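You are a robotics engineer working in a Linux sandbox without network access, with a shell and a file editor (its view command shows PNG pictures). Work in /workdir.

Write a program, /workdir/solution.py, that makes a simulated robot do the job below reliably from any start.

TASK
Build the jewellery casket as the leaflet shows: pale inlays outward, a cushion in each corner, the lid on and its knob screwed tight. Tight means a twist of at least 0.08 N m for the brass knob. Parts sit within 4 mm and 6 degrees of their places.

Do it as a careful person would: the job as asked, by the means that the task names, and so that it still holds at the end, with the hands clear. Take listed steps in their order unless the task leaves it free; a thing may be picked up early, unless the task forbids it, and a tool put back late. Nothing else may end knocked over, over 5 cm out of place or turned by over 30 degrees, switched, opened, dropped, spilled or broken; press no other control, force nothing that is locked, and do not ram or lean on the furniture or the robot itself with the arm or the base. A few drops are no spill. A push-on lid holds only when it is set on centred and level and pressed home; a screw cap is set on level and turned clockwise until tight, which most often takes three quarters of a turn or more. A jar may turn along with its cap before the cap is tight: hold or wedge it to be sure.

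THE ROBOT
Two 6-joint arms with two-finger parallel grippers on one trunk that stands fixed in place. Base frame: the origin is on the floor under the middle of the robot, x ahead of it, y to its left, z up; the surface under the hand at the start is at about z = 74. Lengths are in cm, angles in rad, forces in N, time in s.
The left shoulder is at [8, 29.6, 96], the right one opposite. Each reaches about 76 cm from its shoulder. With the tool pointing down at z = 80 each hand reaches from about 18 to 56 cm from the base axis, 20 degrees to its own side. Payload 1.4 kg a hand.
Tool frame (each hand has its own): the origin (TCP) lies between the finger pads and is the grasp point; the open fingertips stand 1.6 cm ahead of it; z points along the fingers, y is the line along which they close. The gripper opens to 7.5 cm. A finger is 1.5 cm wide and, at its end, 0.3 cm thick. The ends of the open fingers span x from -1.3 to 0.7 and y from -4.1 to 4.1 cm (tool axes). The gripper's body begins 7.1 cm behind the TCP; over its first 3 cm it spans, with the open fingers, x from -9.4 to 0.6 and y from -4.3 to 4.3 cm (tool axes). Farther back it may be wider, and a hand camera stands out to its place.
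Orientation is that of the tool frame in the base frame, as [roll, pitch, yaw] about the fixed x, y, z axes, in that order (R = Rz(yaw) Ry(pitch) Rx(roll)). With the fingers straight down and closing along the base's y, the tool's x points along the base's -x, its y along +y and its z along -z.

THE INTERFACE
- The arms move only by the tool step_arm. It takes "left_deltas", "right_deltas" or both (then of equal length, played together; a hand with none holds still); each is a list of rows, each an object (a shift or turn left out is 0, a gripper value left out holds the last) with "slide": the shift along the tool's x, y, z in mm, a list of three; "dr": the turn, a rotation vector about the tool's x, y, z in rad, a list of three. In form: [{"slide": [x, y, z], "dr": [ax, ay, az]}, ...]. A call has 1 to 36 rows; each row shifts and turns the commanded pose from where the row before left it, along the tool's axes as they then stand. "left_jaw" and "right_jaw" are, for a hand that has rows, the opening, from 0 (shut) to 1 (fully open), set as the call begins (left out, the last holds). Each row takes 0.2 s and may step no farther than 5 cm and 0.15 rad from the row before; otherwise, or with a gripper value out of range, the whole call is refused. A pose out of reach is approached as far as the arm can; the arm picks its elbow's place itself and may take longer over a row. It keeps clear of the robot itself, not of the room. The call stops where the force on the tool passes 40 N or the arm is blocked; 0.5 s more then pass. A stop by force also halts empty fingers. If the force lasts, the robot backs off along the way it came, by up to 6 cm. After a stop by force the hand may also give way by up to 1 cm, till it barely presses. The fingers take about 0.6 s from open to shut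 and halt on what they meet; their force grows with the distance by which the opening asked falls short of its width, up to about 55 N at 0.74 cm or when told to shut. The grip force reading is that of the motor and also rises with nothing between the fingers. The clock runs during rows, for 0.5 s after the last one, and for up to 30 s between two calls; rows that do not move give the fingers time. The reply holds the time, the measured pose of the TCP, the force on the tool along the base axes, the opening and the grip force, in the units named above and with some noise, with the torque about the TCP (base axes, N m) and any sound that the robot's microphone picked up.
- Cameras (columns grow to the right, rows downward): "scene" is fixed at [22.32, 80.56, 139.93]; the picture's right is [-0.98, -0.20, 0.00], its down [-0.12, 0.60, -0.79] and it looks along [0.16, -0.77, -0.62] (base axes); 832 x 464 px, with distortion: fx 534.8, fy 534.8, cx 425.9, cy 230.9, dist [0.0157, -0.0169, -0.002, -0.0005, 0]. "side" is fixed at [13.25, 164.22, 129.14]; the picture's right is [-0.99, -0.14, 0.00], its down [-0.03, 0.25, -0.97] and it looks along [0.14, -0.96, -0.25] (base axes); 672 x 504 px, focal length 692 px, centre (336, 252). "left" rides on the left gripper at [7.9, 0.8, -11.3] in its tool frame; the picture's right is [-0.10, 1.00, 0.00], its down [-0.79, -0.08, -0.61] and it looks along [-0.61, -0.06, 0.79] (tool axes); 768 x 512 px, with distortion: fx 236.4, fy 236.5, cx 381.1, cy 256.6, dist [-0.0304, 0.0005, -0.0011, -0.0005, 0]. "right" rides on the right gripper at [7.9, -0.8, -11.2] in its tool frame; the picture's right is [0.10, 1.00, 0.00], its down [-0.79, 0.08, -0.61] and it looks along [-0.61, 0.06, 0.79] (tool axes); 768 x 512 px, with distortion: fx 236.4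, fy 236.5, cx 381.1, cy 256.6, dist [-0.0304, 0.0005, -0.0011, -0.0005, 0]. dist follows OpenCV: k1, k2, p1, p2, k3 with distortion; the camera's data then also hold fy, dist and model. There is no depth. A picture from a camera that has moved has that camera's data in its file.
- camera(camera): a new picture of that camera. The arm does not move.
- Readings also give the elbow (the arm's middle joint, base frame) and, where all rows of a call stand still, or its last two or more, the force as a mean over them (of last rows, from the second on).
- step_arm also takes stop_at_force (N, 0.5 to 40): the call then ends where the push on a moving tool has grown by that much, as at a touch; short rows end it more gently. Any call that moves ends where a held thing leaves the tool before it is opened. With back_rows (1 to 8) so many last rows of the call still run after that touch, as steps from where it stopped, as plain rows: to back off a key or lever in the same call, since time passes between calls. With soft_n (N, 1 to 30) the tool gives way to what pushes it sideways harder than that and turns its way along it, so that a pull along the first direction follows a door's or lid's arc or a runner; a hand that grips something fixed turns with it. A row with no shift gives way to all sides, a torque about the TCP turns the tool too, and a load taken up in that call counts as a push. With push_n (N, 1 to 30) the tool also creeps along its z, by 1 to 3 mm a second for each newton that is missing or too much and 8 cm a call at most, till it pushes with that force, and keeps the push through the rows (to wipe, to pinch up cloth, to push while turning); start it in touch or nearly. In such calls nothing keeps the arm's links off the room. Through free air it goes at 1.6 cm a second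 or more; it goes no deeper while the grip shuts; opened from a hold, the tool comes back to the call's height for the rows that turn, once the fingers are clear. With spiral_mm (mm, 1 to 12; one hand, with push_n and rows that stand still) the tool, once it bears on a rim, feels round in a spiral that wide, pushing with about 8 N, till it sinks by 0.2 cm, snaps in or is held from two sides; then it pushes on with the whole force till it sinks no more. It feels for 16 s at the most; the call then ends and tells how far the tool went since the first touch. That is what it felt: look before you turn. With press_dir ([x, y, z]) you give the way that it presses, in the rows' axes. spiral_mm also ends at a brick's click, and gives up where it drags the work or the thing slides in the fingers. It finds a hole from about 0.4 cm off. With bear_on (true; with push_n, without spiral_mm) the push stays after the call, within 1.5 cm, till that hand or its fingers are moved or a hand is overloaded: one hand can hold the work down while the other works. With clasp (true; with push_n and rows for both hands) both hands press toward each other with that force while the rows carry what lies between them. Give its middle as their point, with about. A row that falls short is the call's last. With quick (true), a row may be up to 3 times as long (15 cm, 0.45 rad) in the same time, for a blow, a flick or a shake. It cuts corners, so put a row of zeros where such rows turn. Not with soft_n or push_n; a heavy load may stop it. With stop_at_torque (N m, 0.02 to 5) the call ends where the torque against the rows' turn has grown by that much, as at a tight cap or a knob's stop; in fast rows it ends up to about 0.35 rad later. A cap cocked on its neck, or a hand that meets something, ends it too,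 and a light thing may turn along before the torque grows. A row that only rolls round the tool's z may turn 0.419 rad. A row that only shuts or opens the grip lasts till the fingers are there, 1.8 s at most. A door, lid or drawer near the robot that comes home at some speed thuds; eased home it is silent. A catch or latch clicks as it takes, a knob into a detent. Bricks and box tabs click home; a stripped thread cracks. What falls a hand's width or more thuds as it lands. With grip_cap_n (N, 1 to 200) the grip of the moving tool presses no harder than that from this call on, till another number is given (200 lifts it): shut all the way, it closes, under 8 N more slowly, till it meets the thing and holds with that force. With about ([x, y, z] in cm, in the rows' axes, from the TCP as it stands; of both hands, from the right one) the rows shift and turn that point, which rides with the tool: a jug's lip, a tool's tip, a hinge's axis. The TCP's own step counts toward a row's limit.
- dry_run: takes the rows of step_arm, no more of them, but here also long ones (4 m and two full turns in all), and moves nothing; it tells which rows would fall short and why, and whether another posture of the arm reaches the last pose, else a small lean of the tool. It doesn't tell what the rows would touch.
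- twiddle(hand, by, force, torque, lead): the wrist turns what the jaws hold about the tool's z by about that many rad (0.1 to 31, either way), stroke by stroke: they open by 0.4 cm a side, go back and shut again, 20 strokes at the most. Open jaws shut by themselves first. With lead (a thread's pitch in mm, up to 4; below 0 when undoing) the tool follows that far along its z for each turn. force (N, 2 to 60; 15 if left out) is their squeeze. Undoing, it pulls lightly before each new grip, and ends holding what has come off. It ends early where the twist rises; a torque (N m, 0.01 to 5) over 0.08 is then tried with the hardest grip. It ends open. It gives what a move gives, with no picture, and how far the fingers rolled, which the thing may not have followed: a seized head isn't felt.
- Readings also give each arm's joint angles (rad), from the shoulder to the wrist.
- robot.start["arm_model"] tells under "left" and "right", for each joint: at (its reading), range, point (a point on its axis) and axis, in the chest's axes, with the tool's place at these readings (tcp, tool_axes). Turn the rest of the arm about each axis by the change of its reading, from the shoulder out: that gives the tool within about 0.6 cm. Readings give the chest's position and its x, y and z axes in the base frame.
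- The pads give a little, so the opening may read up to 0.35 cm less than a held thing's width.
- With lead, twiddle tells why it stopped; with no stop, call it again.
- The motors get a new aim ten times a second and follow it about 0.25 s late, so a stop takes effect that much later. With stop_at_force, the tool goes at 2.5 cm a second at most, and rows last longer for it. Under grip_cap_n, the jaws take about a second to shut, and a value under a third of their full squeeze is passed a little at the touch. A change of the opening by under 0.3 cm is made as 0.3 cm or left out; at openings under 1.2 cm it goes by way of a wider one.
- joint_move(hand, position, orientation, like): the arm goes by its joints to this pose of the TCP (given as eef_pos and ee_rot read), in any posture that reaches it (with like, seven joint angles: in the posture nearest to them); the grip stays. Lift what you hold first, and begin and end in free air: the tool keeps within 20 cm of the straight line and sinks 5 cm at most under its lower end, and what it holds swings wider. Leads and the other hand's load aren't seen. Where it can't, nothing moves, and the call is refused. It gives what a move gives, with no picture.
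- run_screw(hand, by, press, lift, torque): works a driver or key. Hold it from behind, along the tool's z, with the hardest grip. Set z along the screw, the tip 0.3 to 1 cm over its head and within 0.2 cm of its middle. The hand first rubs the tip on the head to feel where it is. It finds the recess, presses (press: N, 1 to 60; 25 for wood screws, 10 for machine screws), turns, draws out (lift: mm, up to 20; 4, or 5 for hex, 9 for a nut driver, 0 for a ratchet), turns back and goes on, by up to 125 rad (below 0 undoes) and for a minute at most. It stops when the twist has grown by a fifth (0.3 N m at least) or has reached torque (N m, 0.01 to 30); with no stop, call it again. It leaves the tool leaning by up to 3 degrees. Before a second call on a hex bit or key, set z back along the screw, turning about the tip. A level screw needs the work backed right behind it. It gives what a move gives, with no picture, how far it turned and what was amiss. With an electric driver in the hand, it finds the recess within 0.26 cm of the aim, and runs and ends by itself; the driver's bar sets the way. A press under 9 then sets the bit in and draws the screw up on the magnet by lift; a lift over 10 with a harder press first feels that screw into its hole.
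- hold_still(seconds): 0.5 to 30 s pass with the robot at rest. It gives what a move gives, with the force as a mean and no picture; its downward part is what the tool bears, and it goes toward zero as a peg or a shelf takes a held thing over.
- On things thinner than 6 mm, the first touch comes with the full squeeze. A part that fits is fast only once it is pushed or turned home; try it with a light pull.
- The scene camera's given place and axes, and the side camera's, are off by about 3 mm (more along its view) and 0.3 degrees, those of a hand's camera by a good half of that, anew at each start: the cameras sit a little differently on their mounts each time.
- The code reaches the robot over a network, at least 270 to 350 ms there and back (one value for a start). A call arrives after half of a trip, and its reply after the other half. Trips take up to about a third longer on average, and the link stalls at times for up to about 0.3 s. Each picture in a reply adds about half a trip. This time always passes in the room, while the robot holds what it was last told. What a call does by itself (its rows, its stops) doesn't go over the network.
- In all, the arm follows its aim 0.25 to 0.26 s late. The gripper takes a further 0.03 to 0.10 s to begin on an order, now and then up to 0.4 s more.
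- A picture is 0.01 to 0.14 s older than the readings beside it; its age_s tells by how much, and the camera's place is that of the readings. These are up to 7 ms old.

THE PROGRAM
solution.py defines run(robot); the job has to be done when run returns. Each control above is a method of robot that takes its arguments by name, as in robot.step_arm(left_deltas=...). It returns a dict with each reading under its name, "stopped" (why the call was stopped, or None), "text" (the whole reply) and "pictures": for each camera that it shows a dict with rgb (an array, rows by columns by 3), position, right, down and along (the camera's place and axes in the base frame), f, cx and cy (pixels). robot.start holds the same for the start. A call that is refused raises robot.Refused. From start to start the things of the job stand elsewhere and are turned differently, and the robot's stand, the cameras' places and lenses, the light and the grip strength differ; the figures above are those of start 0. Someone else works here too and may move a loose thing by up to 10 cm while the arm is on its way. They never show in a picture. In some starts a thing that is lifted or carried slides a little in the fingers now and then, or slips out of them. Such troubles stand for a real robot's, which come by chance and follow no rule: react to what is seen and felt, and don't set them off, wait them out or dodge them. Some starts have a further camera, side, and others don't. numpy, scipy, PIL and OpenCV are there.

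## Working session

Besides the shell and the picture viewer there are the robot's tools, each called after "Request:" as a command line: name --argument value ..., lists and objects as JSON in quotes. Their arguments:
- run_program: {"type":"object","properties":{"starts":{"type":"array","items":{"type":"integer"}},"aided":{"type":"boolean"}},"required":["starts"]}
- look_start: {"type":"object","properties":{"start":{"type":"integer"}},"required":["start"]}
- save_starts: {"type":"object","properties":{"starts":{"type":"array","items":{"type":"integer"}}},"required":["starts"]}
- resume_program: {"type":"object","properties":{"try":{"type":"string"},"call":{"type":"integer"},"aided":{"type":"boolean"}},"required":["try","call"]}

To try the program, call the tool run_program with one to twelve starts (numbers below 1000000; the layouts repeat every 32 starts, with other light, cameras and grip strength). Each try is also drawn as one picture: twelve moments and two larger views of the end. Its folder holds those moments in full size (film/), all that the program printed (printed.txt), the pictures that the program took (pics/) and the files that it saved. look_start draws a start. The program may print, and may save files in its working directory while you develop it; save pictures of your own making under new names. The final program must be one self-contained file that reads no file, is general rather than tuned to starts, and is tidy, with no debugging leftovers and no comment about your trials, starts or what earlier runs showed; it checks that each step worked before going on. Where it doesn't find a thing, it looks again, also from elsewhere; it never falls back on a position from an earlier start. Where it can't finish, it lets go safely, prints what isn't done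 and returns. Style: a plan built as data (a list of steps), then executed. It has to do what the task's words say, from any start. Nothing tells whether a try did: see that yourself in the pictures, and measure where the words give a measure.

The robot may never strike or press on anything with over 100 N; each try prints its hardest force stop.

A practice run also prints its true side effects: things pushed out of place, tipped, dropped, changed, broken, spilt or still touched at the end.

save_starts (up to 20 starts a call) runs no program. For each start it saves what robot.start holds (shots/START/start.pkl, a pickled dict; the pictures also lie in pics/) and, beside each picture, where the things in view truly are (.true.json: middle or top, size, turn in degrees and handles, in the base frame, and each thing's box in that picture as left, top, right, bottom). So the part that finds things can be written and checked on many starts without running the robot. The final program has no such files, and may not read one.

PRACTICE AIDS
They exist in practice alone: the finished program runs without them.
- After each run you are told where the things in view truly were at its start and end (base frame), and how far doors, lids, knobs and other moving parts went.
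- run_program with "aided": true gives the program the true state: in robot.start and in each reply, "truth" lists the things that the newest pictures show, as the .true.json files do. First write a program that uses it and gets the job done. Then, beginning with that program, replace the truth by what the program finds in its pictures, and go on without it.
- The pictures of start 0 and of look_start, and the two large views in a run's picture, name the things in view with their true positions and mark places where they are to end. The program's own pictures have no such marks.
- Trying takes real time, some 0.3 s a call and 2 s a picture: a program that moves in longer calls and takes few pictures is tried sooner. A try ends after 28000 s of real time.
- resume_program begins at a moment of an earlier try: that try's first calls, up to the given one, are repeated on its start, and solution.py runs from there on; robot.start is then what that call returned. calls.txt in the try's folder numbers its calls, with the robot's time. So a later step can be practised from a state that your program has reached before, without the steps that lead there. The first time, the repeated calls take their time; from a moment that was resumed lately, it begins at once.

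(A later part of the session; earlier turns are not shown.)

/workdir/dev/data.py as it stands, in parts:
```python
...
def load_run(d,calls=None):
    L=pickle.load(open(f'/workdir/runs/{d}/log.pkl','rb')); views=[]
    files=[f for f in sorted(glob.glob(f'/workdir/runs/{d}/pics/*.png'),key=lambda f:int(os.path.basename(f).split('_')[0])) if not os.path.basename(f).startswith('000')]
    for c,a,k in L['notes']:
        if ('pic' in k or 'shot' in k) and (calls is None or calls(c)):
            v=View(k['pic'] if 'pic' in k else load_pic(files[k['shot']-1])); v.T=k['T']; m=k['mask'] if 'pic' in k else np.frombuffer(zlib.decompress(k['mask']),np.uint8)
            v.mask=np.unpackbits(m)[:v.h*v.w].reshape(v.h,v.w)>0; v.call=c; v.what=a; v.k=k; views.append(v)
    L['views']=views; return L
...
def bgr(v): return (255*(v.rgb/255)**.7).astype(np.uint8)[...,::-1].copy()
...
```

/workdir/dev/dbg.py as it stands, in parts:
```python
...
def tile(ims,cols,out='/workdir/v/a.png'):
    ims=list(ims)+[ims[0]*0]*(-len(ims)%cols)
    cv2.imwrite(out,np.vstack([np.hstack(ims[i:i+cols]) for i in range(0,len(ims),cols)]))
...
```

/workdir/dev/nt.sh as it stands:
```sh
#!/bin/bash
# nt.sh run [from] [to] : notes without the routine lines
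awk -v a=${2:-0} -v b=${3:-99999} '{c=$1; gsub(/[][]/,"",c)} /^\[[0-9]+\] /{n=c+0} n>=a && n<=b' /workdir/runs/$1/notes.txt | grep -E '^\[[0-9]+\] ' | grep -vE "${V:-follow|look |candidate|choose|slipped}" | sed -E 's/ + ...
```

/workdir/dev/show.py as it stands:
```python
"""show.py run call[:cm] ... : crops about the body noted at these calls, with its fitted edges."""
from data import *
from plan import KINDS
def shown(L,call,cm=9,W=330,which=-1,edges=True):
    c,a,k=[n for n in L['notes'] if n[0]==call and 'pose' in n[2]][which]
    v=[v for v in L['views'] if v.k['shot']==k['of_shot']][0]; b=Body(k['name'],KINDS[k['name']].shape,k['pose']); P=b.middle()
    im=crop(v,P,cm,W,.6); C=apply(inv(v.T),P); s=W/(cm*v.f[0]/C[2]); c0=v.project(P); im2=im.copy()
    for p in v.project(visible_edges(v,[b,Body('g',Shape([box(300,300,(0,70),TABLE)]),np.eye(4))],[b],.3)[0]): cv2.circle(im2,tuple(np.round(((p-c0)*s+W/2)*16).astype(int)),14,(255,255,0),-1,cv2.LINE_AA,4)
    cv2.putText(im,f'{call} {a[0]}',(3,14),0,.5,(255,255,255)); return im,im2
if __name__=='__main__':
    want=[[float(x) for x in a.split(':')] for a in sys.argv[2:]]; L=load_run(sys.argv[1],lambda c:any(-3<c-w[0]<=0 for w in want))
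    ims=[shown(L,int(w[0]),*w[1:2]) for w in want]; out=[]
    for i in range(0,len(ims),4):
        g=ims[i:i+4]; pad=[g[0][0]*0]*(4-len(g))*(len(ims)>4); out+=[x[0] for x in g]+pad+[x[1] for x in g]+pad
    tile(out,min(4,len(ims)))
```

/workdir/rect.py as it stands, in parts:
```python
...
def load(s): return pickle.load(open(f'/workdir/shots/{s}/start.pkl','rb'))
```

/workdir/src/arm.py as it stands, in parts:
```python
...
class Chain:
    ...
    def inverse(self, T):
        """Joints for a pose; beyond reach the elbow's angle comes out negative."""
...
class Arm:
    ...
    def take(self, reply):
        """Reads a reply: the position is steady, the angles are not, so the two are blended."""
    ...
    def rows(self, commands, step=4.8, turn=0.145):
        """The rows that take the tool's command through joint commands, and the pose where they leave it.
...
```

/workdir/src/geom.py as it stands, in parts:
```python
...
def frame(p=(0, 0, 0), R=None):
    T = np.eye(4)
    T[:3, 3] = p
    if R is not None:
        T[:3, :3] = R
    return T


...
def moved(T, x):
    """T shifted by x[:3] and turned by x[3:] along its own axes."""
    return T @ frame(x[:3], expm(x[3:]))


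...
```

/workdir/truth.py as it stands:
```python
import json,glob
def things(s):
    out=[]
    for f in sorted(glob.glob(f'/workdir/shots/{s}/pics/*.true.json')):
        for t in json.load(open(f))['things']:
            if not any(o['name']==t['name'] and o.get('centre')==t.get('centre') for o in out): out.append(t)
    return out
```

```bash
cd /workdir; grep nudged runs/021_start22/notes.txt | cut -c1-130 | tail -18; grep -h landed runs/021_start26/notes.txt | awk '{c=$1; gsub(/[][]/,"",c); if (c+0>548) print}' | sed -E 's/ +/ /g' | cut -c1-120 | head -24; V='follow|look |candidate|choose|slipped|nudged|landed' dev/nt.sh 021_start26 548 640
```

```text
[57] nudged 1.9 0.2 hover 5.905
[64] nudged ^ ^ 5.3 1.2 2.5 0.2 hover 8.776
[68] nudged ^ ^ 0.3 hover 3.514
[86] nudged ^ ^ 1.1 ^ ^ ^ ^ ^ 2.0 1.8 1.1 1.0 0.8 0.8 3.2 ^ hover 0.602
[95] nudged ^ 1.7 2.5 0.6 0.7 0.7 1.1 0.4 hover 5.888
[109] nudged ^ ^ ^ ^ ^ ^ ^ ^ 1.4 ^ 0.8 0.8 0.6 hover 4.535
[126] nudged 1.8 4.6 1.1 3.0 0.9 1.2 0.9 0.7 0.8 0.9 0.9 0.8 0.3 hover 5.133
[141] nudged ^ ^ ^ 2.2 0.7 3.8 1.3 1.3 1.7 2.1 1.6 3.6 1.1 0.4 hover 3.588
[153] nudged ^ ^ ^ ^ ^ ^ 2.9 2.5 0.7 1.3 0.3 hover 7.351
[170] nudged ^ ^ ^ ^ ^ ^ ^ ^ ^ 4.4 1.5 1.2 1.3 1.3 1.4 0.5 hover 7.934
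[188] nudged ^ ^ ^ ^ 6.3 4.0 2.2 1.6 1.7 0.7 1.6 1.1 1.4 2.9 2.4 2.6 hover 6.647
[206] nudged ^ ^ ^ ^ ^ ^ ^ ^ ^ ^ ^ ^ ^ ^ ^ ^ hover 2.253
[227] nudged ^ ^ ^ ^ ^ ^ ^ ^ ^ ^ ^ ^ ^ ^ ^ ^ hover 1.723
[245] nudged ^ ^ ^ ^ ^ ^ ^ ^ 4.0 3.9 3.0 4.0 5.9 5.1 6.8 5.1 hover 6.171
[263] nudged ^ ^ ^ ^ 9.2 8.3 6.7 5.6 5.8 5.2 5.3 5.1 4.3 5.7 3.2 5.5 hover 4.557
[281] nudged ^ ^ ^ ^ ^ ^ ^ ^ ^ ^ ^ ^ ^ 10.5 7.9 7.6 hover 2.834
[299] nudged ^ ^ ^ ^ ^ ^ ^ ^ ^ ^ 10.5 10.9 7.9 8.6 ^ 12.7 hover 2.636
[317] nudged ^ ^ ^ ^ ^ ^ 14.4 13.5 12.3 ^ ^ ^ ^ 14.4 16.0 11.9 hover 3.783
[581] landed wish [-0.03 0.02 -0.02] seen [ 1.26 -2.22 11.22 -0.72 0.51 0.01] read [ 1.72 -1.85 10.38]
[583] landed wish [-0.03 0.02 -0.02] seen [ 1.29 -2.2 11.14 -0.72 0.54 0.02] read [ 1.75 -1.85 10.25]
[588] landed wish [-0.03 0.02 -0.02] seen [ 1.28 0.11 9.42 -0.1 0.67 -0.04] read [ 0.55 -0.54 7.8 ]
[590] landed wish [-0.03 0.02 -0.02] seen [ 1.39 0.19 9.3 -0.13 0.69 -0.03] read [ 0.53 -0.52 7.84]
[592] landed wish [-0.03 0.02 -0.02] seen [ 1.47 0.26 9.21 -0.14 0.72 -0.01] read [ 0.55 -0.51 7.83]
[596] landed wish [-0.03 0.02 -0.02] seen [ 0.71 0.26 8.92 -0.13 0.92 0.01] read [-0.35 -0.63 7.61]
[603] landed wish [-0.03 0.02 -0.02] seen [ 0.72 -1.08 9.5 0.41 -0.03 -0.1 ] read [-0.35 -1. 8.28]
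[611] landed wish [-0.03 0.02 -0.02] seen [ 1.2 -0.95 9.27 0.58 0.12 -0.06] read [ 0.06 -0.93 7.58]
[624] landed wish [-0.03 0.02 -0.02] seen [ 1.05 -0.2 8.48 0.74 0.3 0.02] read [-0.57 -0.34 6.81]
[627] landed wish [-0.03 0.02 -0.02] seen [-0.26 -0.12 8.27 0.72 0.63 0.04] read [-1.29 0.16 6.86]
[629] landed wish [-0.01 0.06 0. ] seen [-0.23 0.03 8.02 0.72 0.63 0.06] read [-1.39 0.22 6.62]
[631] landed wish [ 0.04 0.11 -0.02] seen [-0.08 0.08 7.93 0.73 0.64 0.07] read [-1.12 0.05 6.62]
[639] landed wish [ 0.08 0.09 -0.2 ] seen [-0.94 0.19 7.35 0.18 0.73 -0.29] read [-1.25 0.17 6.2 ]
[643] landed wish [ 0.18 -0.05 -0.04] seen [ 1.06 1.11 7.51 0.51 0.4 -0.16] read [-0.62 0.19 5.95]
[649] landed wish [ 0.18 -0.05 -0.04] seen [0.91 0.77 7.28 0.42 0.51 0.15] read [-0.88 -0.31 5.47]
[652] landed wish [ 0.18 -0.05 -0.04] seen [-0.25 0.1 7.05 0.26 0.85 0.18] read [-1.27 -0.29 5.55]
[654] landed wish [ 0.23 -0.16 -0.14] seen [-0.16 0.23 6.99 0.25 0.86 0.2 ] read [-1.24 -0.34 5.55]
[656] landed wish [ 0.23 -0.16 -0.14] seen [ 0.46 -0.1 6.86 0.18 0.79 0.2 ] read [-0.86 -0.63 5.15]
[663] landed wish [ 0.03 -0.01 -0.23] seen [-4.25 0.64 -3.16 0.33 2.1 -0.29] read [-4.21 1.76 -3.37]
[675] landed wish [ 0.03 -0.01 -0.23] seen [-4.79 0.01 -3.94 0.32 1.52 -0.72] read [-3.9 1.56 -4.19]
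[683] landed wish [ 0.03 -0.01 -0.23] seen [-5.17 0.88 -5.38 0.79 1.88 -0.61] read [-3.87 2.09 -5.51]
[695] landed wish [ 0.03 -0.01 -0.23] seen [-3.79 0.16 -3.26 0.55 1.36 -0.24] read [-2.65 1.25 -3.39]
[706] landed wish [ 0.03 -0.01 -0.23] seen [-3.87 0.42 -5.76 0.73 1.48 -0.35] read [-3.16 1.96 -5.92]
[716] landed wish [ 0.03 -0.01 -0.23] seen [-3.82 0.2 -5. 0.63 1.4 -0.38] read [-2.66 1.49 -5.01]
[548] left long panel -0.041 [0.49 0.39 -0.01 -0.01 0.02 -0.28]
[548] CHECKPOINT long panel
[548] move left [49.49 29.61 77.6] [39.77 5.12 76.7] True tool [0. 0. -90.06]
[552] inspect long panel 0.286 0 41 [0.01 0.13 -0. 0. 0.13 0.15]
[555] inspect long panel 0.268 0 54 [0.01 0.03 -0. 0.01 0.07 -0.1]
[559] jaw 0 200 -> 0.62 54.8
[564] held 0.297 [0.02 -0.6 0. 0.02 -0. 0.02] pad [0.3 -0.6 1.31 0.02 0.29 0.02]
[567] held 0.177 [0.18 0.1 -0.01 0.03 0.25 -0.05] pad [0.48 -0.51 1.3 0.05 0.54 -0.03]
[567] insert long panel lean 0.0 q [-0.76 0.7 1.04 1.36 0.04 0.78]
[570] held 0.21 [-0.03 0.06 -0. -0.07 -0. -0.] pad [0.45 -0.44 1.29 -0.02 0.54 -0.03]
[570] aim post [-0.9 -0.44 0.04 0.33] -0.362
[573] held 0.235 [0.02 0.03 -0. -0.09 0.02 -0.02] pad [0.46 -0.41 1.29 -0.11 0.57 -0.06]
[573] aim post [-0.9 -0.44 -0.01 0.32] -0.34
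[599] held 0.022 [-0.25 -0. -0. -0. 0.05 0.] pad [0.21 -0.41 1.29 -0.11 0.62 -0.05]
[599] aim post [-0.9 -0.44 -0.05 0.15] -0.327
[634] held 0.031 [0.16 0.07 0. 0. -0.03 0.03] pad [0.37 -0.34 1.29 -0.11 0.59 -0.03]
[634] aim post [-0.9 -0.44 -0.07 -0.] -0.319
```

```bash
cd /workdir/dev; python show.py 021_start26 567:22 581:22 656:22 663:22; grep -E '^\[5(6[4-9]|7[0-9]|8[0-3])\]' ../runs/021_start26/notes.txt | grep -E 'follow|nudged|look' | sed -E 's/ +/ /g' | cut -c1-150; python - <<'E'
from data import *
L=pickle.load(open('/workdir/runs/021_start26/log.pkl','rb'))
for i in list(range(572,584))+[660,661,662]:
    n,k,r=L['log'][i]
    if n=='step_arm': print(i+1,len(k['left_deltas']),r['left_eef_pos'],r['left_joint angles'],r['left_contact_force'])
E
```

```text
[564] look left 0.88 630 [ 0.16 -0.89 -0.64 -0.15 0.23 -0.05]
[566] follow left 12 q err [-2. 2. -8. 4. -0. 2.]
[567] look left 0.92 360 [-1.01 -1.06 -1.19 -0.1 0.41 -0.02]
[569] follow left 2 q err [ 5. -3. -21. 14. -5. 2.]
[570] look left 0.91 333 [ 0.49 0.58 0.18 -0.02 -0.2 0.14]
[572] follow left 2 q err [ 5. -6. -17. 7. -1. -2.]
[573] look left 0.93 336 [ 0.32 0.12 0.18 -0.07 0.01 -0.02]
[579] nudged 4.0 0.6 0.6 0.6 0.7 0.6 0.6 hover 11.854
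[581] look left 0.93 350 [-0.44 -0.3 0.84 -0.08 0.02 -0.08]
[581] nudged 0.4 hover 10.384
[583] look left 0.93 350 [-0.44 -0.28 0.89 -0.08 0.04 -0.07]
574 2 [39.26, 3.95, 87.9] [0.75, 0.702, 0.0, 1.278, 1.11, 1.602, -0.789] [-0.4, -0.9, 2.7]
575 2 [39.17, 3.92, 87.89] [0.75, 0.702, 0.0, 1.278, 1.112, 1.599, -0.789] [2.9, -3.4, 4.2]
576 2 [39.14, 3.88, 87.89] [0.752, 0.702, 0.0, 1.278, 1.112, 1.599, -0.787] [3.7, -3.6, 5.4]
577 2 [39.13, 3.87, 87.89] [0.752, 0.702, 0.0, 1.278, 1.11, 1.599, -0.787] [3.7, -3.8, 4.7]
578 2 [39.13, 3.91, 87.88] [0.752, 0.702, 0.0, 1.279, 1.112, 1.6, -0.789] [-1.4, 1.7, 4.1]
579 2 [39.13, 3.91, 87.88] [0.752, 0.702, 0.0, 1.279, 1.112, 1.6, -0.789] [-0.4, 1.8, 3.9]
580 6 [39.16, 3.97, 87.71] [0.75, 0.705, 0.0, 1.279, 1.108, 1.599, -0.789] [-2.7, 2.8, 8.0]
582 6 [39.17, 4.0, 87.71] [0.75, 0.705, 0.0, 1.279, 1.11, 1.599, -0.789] [-3.9, 3.3, 7.5]
584 2 [39.15, 4.1, 87.62] [0.75, 0.707, 0.0, 1.279, 1.112, 1.602, -0.791] [-5.4, 6.3, 8.2]
661 2 [38.79, 3.97, 87.53] [0.756, 0.7, 0.0, 1.295, 1.105, 1.597, -0.791] [5.9, -4.8, 1.6]
662 6 [38.68, 4.18, 86.37] [0.754, 0.728, 0.0, 1.297, 1.101, 1.595, -0.791] [-4.0, 3.9, 2.4]
```

View /workdir/v/a.png

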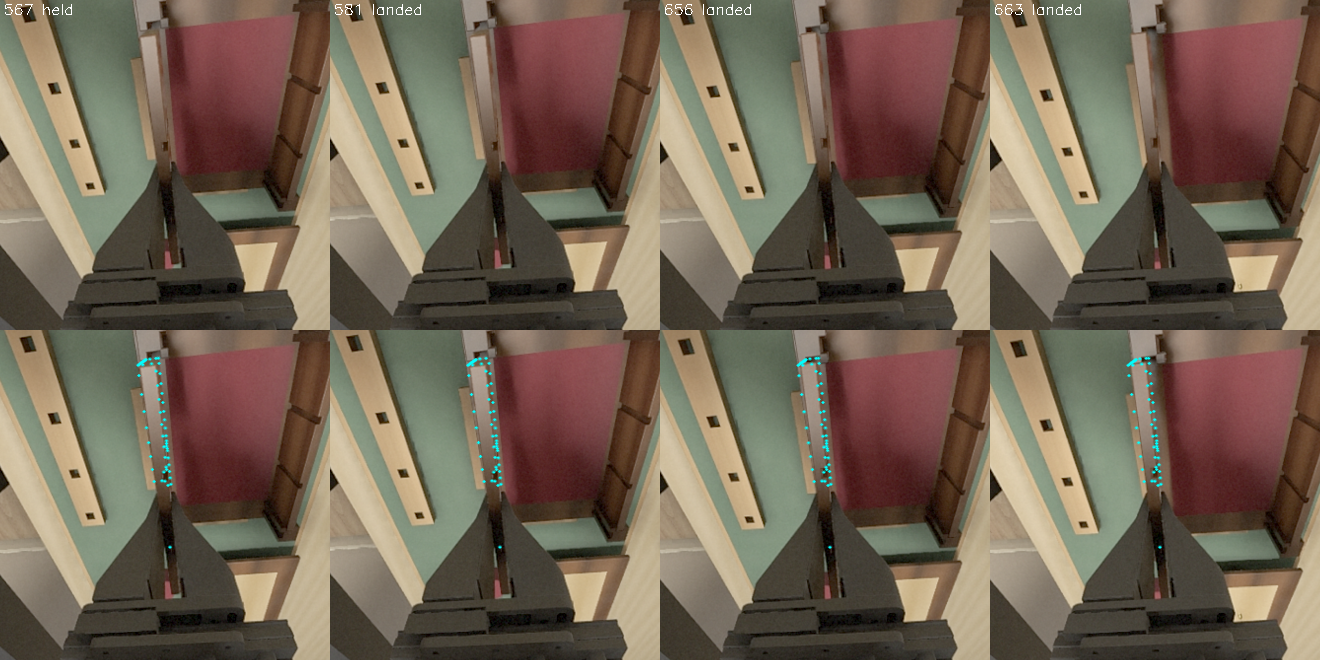

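```bash
cd /workdir/dev; python - <<'E'
from data import *
L=load_run('021_start26',lambda c:c in(564,567,573,581,599))
ims=[v.rgb[20:330,330:450] for v in L['views']]
tile([cv2.resize((255*(i/255)**.6).astype(np.uint8)[...,::-1],None,fx=2.2,fy=2.2,interpolation=cv2.INTER_CUBIC) for i in ims],5)
for i in range(556,582):
    n,k,r=L['log'][i]
    if n=='step_arm': print(i+1,r['left_finger_gap'],r['left_finger_force'],end=' | ')
E
```

```text
557 2.3 0.1 | 559 0.62 54.8 | 561 0.62 55.0 | 563 0.62 54.7 | 566 0.62 55.2 | 569 0.62 55.3 | 572 0.62 54.9 | 574 0.62 55.2 | 575 0.62 55.1 | 576 0.62 55.1 | 577 0.62 54.8 | 578 0.62 54.9 | 579 0.62 55.0 | 580 0.62 55.2 | 582 0.62 54.9 | 
```

View /workdir/v/a.png

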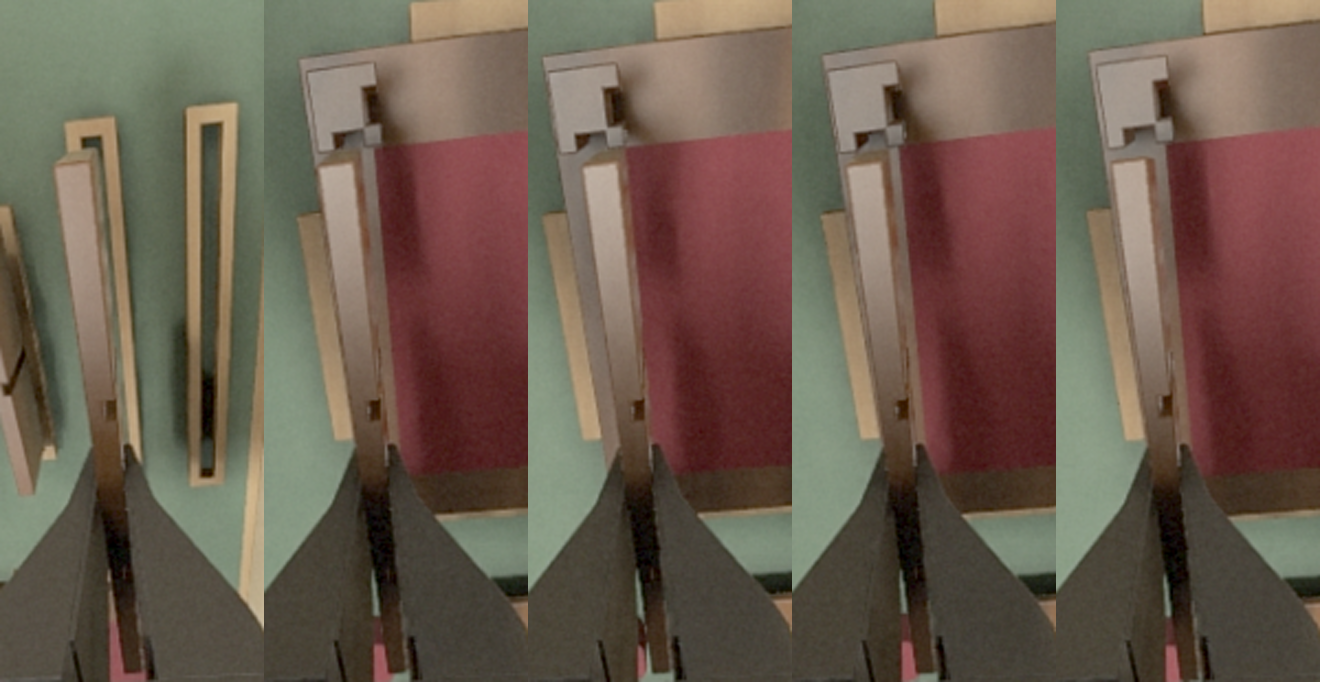

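```bash
cd /workdir; V='follow|look |candidate|choose|slipped|nudged|landed|held|jaw|CHECK' dev/nt.sh 021_start26 0 548 | cut -c1-140; cd dev; python - <<'E'
from data import *
L=load_run('021_start26',lambda c:c in(548,581,663))
tile([bgr(v)[60:460,160:600] for v in L['views']],3)
E
```

```text
[5] scene
[31] move left [24.98 17.26 77.14] [50.98 13.11 75.45] True tool [0. -5. -0.06]
[35] inspect post 0.089 0.144 64 [-1.28 -4.46 0.01 0.02 -0.03 -3.56]
[38] inspect post 0.142 0.004 56 [2.15 -3.76 0.01 0.07 -0. -86.6]
[38] TROUBLE the post lies otherwise than it seemed
[40] move left [25.98 6.83 78.21] [50.98 13.11 75.45] True tool [0. -5. -90.06]
[44] inspect post 0.322 0.53 61 [-0.02 0.13 -0. 0.01 -0. 0.37]
[47] inspect post 0.236 0.528 63 [-0.03 0.1 -0.01 -0.01 0.03 0.16]
[59] insert post lean 0.0 q [-0.44 0.9 0.84 1.32 -0.03 1.09]
[80] sink -0.45 0.119 [10. -6.1 1.6]
[81] sunk 3 -0.42 [-0.44 -0.05 -0.42 0.32 0.17 -0.38]
[86] left post 0.123 [-0.21 0.25 -0.01 -0.03 0.01 -0.37]
[86] move right [40.89 -32.92 77.14] [50.96 -2.89 75.45] True tool [0. -20. -0.06]
[92] inspect post 0.239 0.289 71 [0.31 -0.66 0.01 -0.03 -0.07 2.2]
[95] inspect post 0.247 0.366 66 [0.4 0.15 -0.03 0. -0.05 0.63]
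[108] insert post lean 0.0 q [0.56 1.04 0.63 1.22 -0.17 0.46]
[268] sink -0.45 -0.055 [11.6 6.7 -0.8]
[269] sunk 17 -0.426 [0.26 0.56 -0.43 -0.14 0.12 0.]
[274] left post 0.319 [-0.58 -0.3 -0.02 -0.03 -0.08 0.09]
[274] move left [25.06 16.43 77.14] [39.78 13.12 75.45] True tool [0. 0. -90.06]
[280] inspect post 0.176 0.097 67 [-2.1 3.4 0. -0.06 0. 85.59]
[280] TROUBLE the post lies otherwise than it seemed
[282] move left [39.67 20.12 78.23] [39.78 13.12 75.45] True tool [0. 0. -90.06]
[286] inspect post 0.427 0.614 70 [0.05 0.22 -0.01 0.02 0.01 -0.23]
[289] inspect post 0.423 0.5 67 [-0.05 0.02 0.02 0.06 -0.01 -0.24]
[302] insert post lean 0.0 q [-0.61 0.57 1.46 1.07 0.04 0.93]
[325] sink -0.45 -0.03 [4.2 -4.2 8.9]
[326] sunk 3 0.1 [-0.08 0.48 0.1 0.18 -0.22 -0.03]
[331] left post 0.169 [-0.04 0.32 -0. -0.01 0.05 0.08]
[331] move left [24.85 16.77 77.14] [39.76 -2.88 75.45] True tool [0. -5. -90.06]
[335] inspect post 0.328 0.678 67 [5.65 3.98 0.01 -0.01 -0. -0.79]
[338] inspect post 0.391 0.538 103 [0.66 0.17 0.01 0.02 0.01 -0.02]
[350] insert post lean 0.0 q [-0.86 0.93 0.81 1.29 -0.01 0.68]
[359] sink -0.45 0.21 [7.9 -9.2 1.1]
[360] sunk 0 1.649 [2.47 -2.01 1.65 -0.31 -0.34 -0.05]
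[370] sink -0.45 0.2 [7.2 -9.2 1.9]
[371] sunk 1 1.572 [2.35 -1.81 1.57 -0.49 -0.47 -0.05]
[380] sink -0.45 0.215 [8.2 -8.9 1.8]
[381] sunk 2 1.545 [1.05 -0.71 1.54 -0.07 -0.09 -0.03]
[390] sink -0.45 0.074 [6.3 -7.5 9.1]
[391] sunk 3 1.459 [1.61 -1.9 1.46 -0.51 -0.31 0.02]
[400] sink -0.45 0.085 [5.6 -7.1 8.5]
[401] sunk 4 1.448 [1.99 -2.05 1.45 -0.56 -0.41 -0.05]
[410] sink -0.45 0.036 [3.7 -3.5 7.5]
[411] sunk 5 1.455 [0.91 -1.33 1.45 -0.27 -0.09 0.]
[421] sink -0.45 0.219 [8.2 -10.3 0.9]
[422] sunk 6 1.426 [1.54 -0.89 1.43 -0.22 -0.31 -0.1]
[433] sink -0.45 0.214 [8. -9.1 1.6]
[434] sunk 7 1.413 [1.1 -0.23 1.41 -0.11 -0.22 -0.14]
[442] sink -0.45 0.07 [2.7 -3. 6.6]
[443] sunk 8 1.342 [-0.7 -0.29 1.34 -0.23 0.22 -0.1]
[452] sink -0.45 0.211 [7.7 -8.7 1.]
[453] sunk 9 1.327 [0.97 0.17 1.33 -0.13 -0.23 -0.13]
[468] sink -0.45 0.184 [7.4 -9.1 1.3]
[469] sunk 10 1.316 [0.07 1.01 1.32 0.16 0.03 -0.1]
[478] sink -0.45 0.057 [3.2 -4.7 6.7]
[479] sunk 11 1.223 [-0.31 -1.78 1.22 -0.4 0.21 -0.05]
[489] sink -0.45 0.214 [8.3 -10. 1.2]
[490] sunk 12 1.343 [-0.4 -0.13 1.34 0.21 0.37 -0.02]
[499] sink -0.45 0.19 [8.1 -10.5 1.2]
[500] sunk 13 1.197 [-0.23 -1.03 1.2 -0.35 0.01 0.]
[505] left post 0.084 [-0.82 -0.42 0.01 0.02 -0. 0.74]
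[505] move left [53.79 29.61 77.6] [50.97 5.11 76.7] True tool [0. -20. -90.06]
[509] inspect long panel 0.052 0 40 [0.32 -0.15 -0.01 -0.02 -0.2 0.01]
[512] inspect long panel 0.091 0 37 [0.04 -0.01 -0. -0. 0.04 0.07]
[525] insert long panel lean 0.0 q [-0.51 0.92 0.64 1.37 -0.25 0.99]
[528] aim post [0.07 0.05 -0.63 -0.25] -0.27
[536] sink 3.142 2.942 [14. -7.4 -0.5]
[538] sink 1.542 1.594 [-0.8 0. 3.6]
[540] sink 0.194 0.407 [0.3 -1.1 3.5]
[542] sink -0.45 -0.219 [5.5 -3.7 6.7]
[543] sunk 0 -0.594 [-0.75 0.91 -0.59 0.12 0.09 0.04]
[548] left long panel -0.041 [0.49 0.39 -0.01 -0.01 0.02 -0.28]
[548] move left [49.49 29.61 77.6] [39.77 5.12 76.7] True tool [0. 0. -90.06]
```

View /workdir/v/a.png

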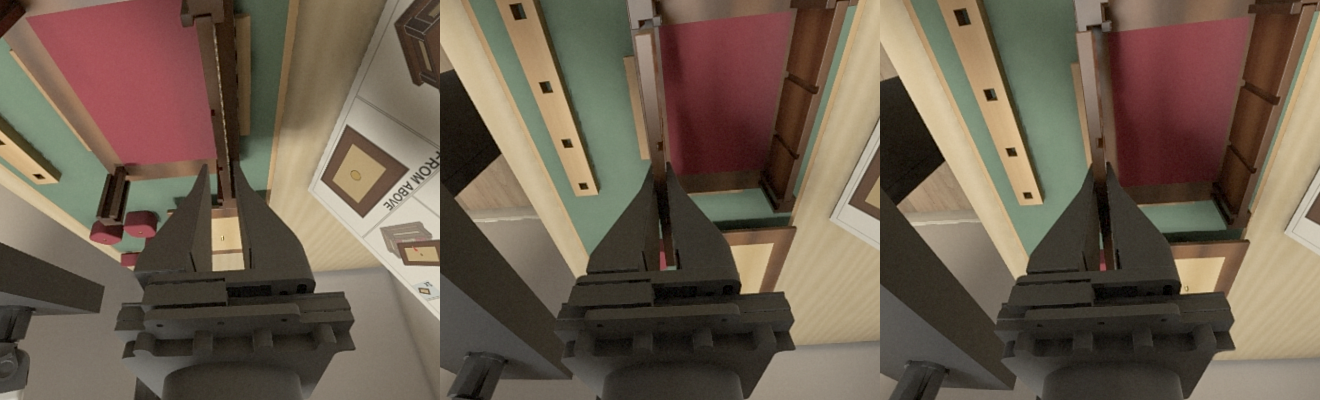

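```bash
cd /workdir/dev; cat > sw.py <<'E'
from data import *
class R_:
    def __init__(s,st): s.start=st
def trace(run):
    L=pickle.load(open(f'/workdir/runs/{run}/log.pkl','rb')); A={s:Arm(R_(L['start']),s) for s in('left','right')}; out=[]
    for i,(n,k,r) in enumerate(L['log']):
        if n not in('step_arm','joint_move'): continue
        for s,a in A.items():
            if n=='joint_move' and k['hand']==s: a.aim=frame(k['position'],Rotation.from_euler('xyz',k['orientation']).as_matrix()); a.take(r)
            if s+'_deltas' in k:
                q0=a.q; C=[]
                for row in k[s+'_deltas']: a.aim=moved(a.aim,np.r_[np.array(row['slide'])/10,row['dr']]); C.append(a.chain.inverse(a.aim))
                a.take(r); out.append((i+1,s,q0,np.array(C),a.q))
    return L,out
if __name__=='__main__':
  for run in sys.argv[1:]:
    L,T=trace(run); print(run); rows=[]
    for c,s,q0,C,q in T:
        if len(C)in(6,8) and np.ptp(C[:,[0,4,5]],axis=0).max()<.003 and np.ptp(C[:,1])>.003:
            ext=(C[:,1].min() if len(C)==8 else C[:,1].max())
            rows.append((c,s[0],len(C),round(1e3*(ext-q0[1])),round(1e3*(q[1]-q0[1])),round(1e3*(ext-q[1])),round(1e3*(C[-1,1]-q[1])),round(1e3*(q[2]-q0[2])),round(q[1],2)))
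    for s in 'lr':
        up=[r for r in rows if r[1]==s and r[2]==8]
        print(s,len(up),' '.join(f'{r[3]}>{r[4]}({r[7]})' for r in up[:26]))
        if up: print('  lag pct',np.percentile([r[5] for r in up if r[4]<-2] or [0],[10,50,90]))
E
python sw.py 021_start22 021_start3 021_start0 021_start26
```

```text
021_start22
l 0 
r 122 -49>-6(3) -46>-16(2) -50>-3(-3) -48>-9(3) -52>-9(-2) -42>-1(0) -43>0(1) -43>-1(3) -43>0(-1) -42>0(0) -42>-1(0) -46>-3(0) -49>-16(-2) -51>-4(-7) -46>1(3) -46>-3(2) -45>-1(-1) -45>-1(0) -44>-1(-1) -43>0(-2) -43>-1(0) -42>-1(-5) -50>-3(-8) -46>-3(5) -46>-5(-2) -50>-4(-2)
  lag pct [-48.  -43.5 -38. ]
021_start3
l 87 -49>-9(-1) -49>-11(-4) -50>-3(0) -47>0(-3) -47>-5(2) -42>-1(0) -42>-10(1) -48>-14(3) -49>-13(-1) -48>-11(-1) -50>-11(0) -51>-19(2) -50>-11(2) -50>-3(-1) -49>-12(1) -51>-12(0) -49>-18(0) -50>-12(0) -50>-2(0) -47>-5(2) -43>-3(-1) -51>-4(1) -47>-3(0) -43>-2(-2) -50>-8(0) -41>-1(0)
  lag pct [-47. -40. -32.]
r 22 -50>-11(-13) -49>-15(2) -47>-12(0) -49>-6(-1) -45>-1(0) -44>0(-18) -48>-8(0) -42>-1(0) -42>0(0) -41>-1(-4) -47>-5(1) -43>0(0) -43>-1(1) -48>-11(-3) -50>-13(-9) -50>-14(0) -51>-2(-4) -49>-1(-3) -44>-1(0) -45>0(0) -45>0(0) -44>-2(0)
  lag pct [-42.2 -37.  -34.8]
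021_start0
l 15 -51>-21(-3) -48>-14(1) -49>-11(0) -49>-12(1) -49>-13(0) -49>-11(0) -49>-10(0) -48>-14(-1) -51>-14(-4) -52>-15(0) -51>-12(-1) -44>-15(0) -53>-21(1) -43>-8(1) -49>-16(-1)
  lag pct [-38.6 -36.  -30.8]
r 0 
021_start26
l 8 -49>-19(-2) -50>-17(0) -50>-17(-3) -48>-14(-1) -48>-18(0) -48>-12(-2) -42>1(-5) -42>-1(-9)
  lag pct [-34.5 -33.  -30. ]
r 32 -49>-7(5) -44>1(-6) -50>-6(2) -44>-2(1) -42>-1(0) -51>-9(1) -42>-2(0) -52>-18(7) -49>-4(-3) -42>0(-2) -43>-2(1) -51>-13(3) -51>-13(-1) -51>-16(-4) -51>-8(0) -53>-13(7) -42>0(0) -44>1(-3) -43>0(0) -53>-11(-5) -53>-7(-2) -44>-2(2) -43>-1(0) -42>-1(0) -44>-8(0) -53>-1(-7)
  lag pct [-45.3 -41.5 -36.4]
```

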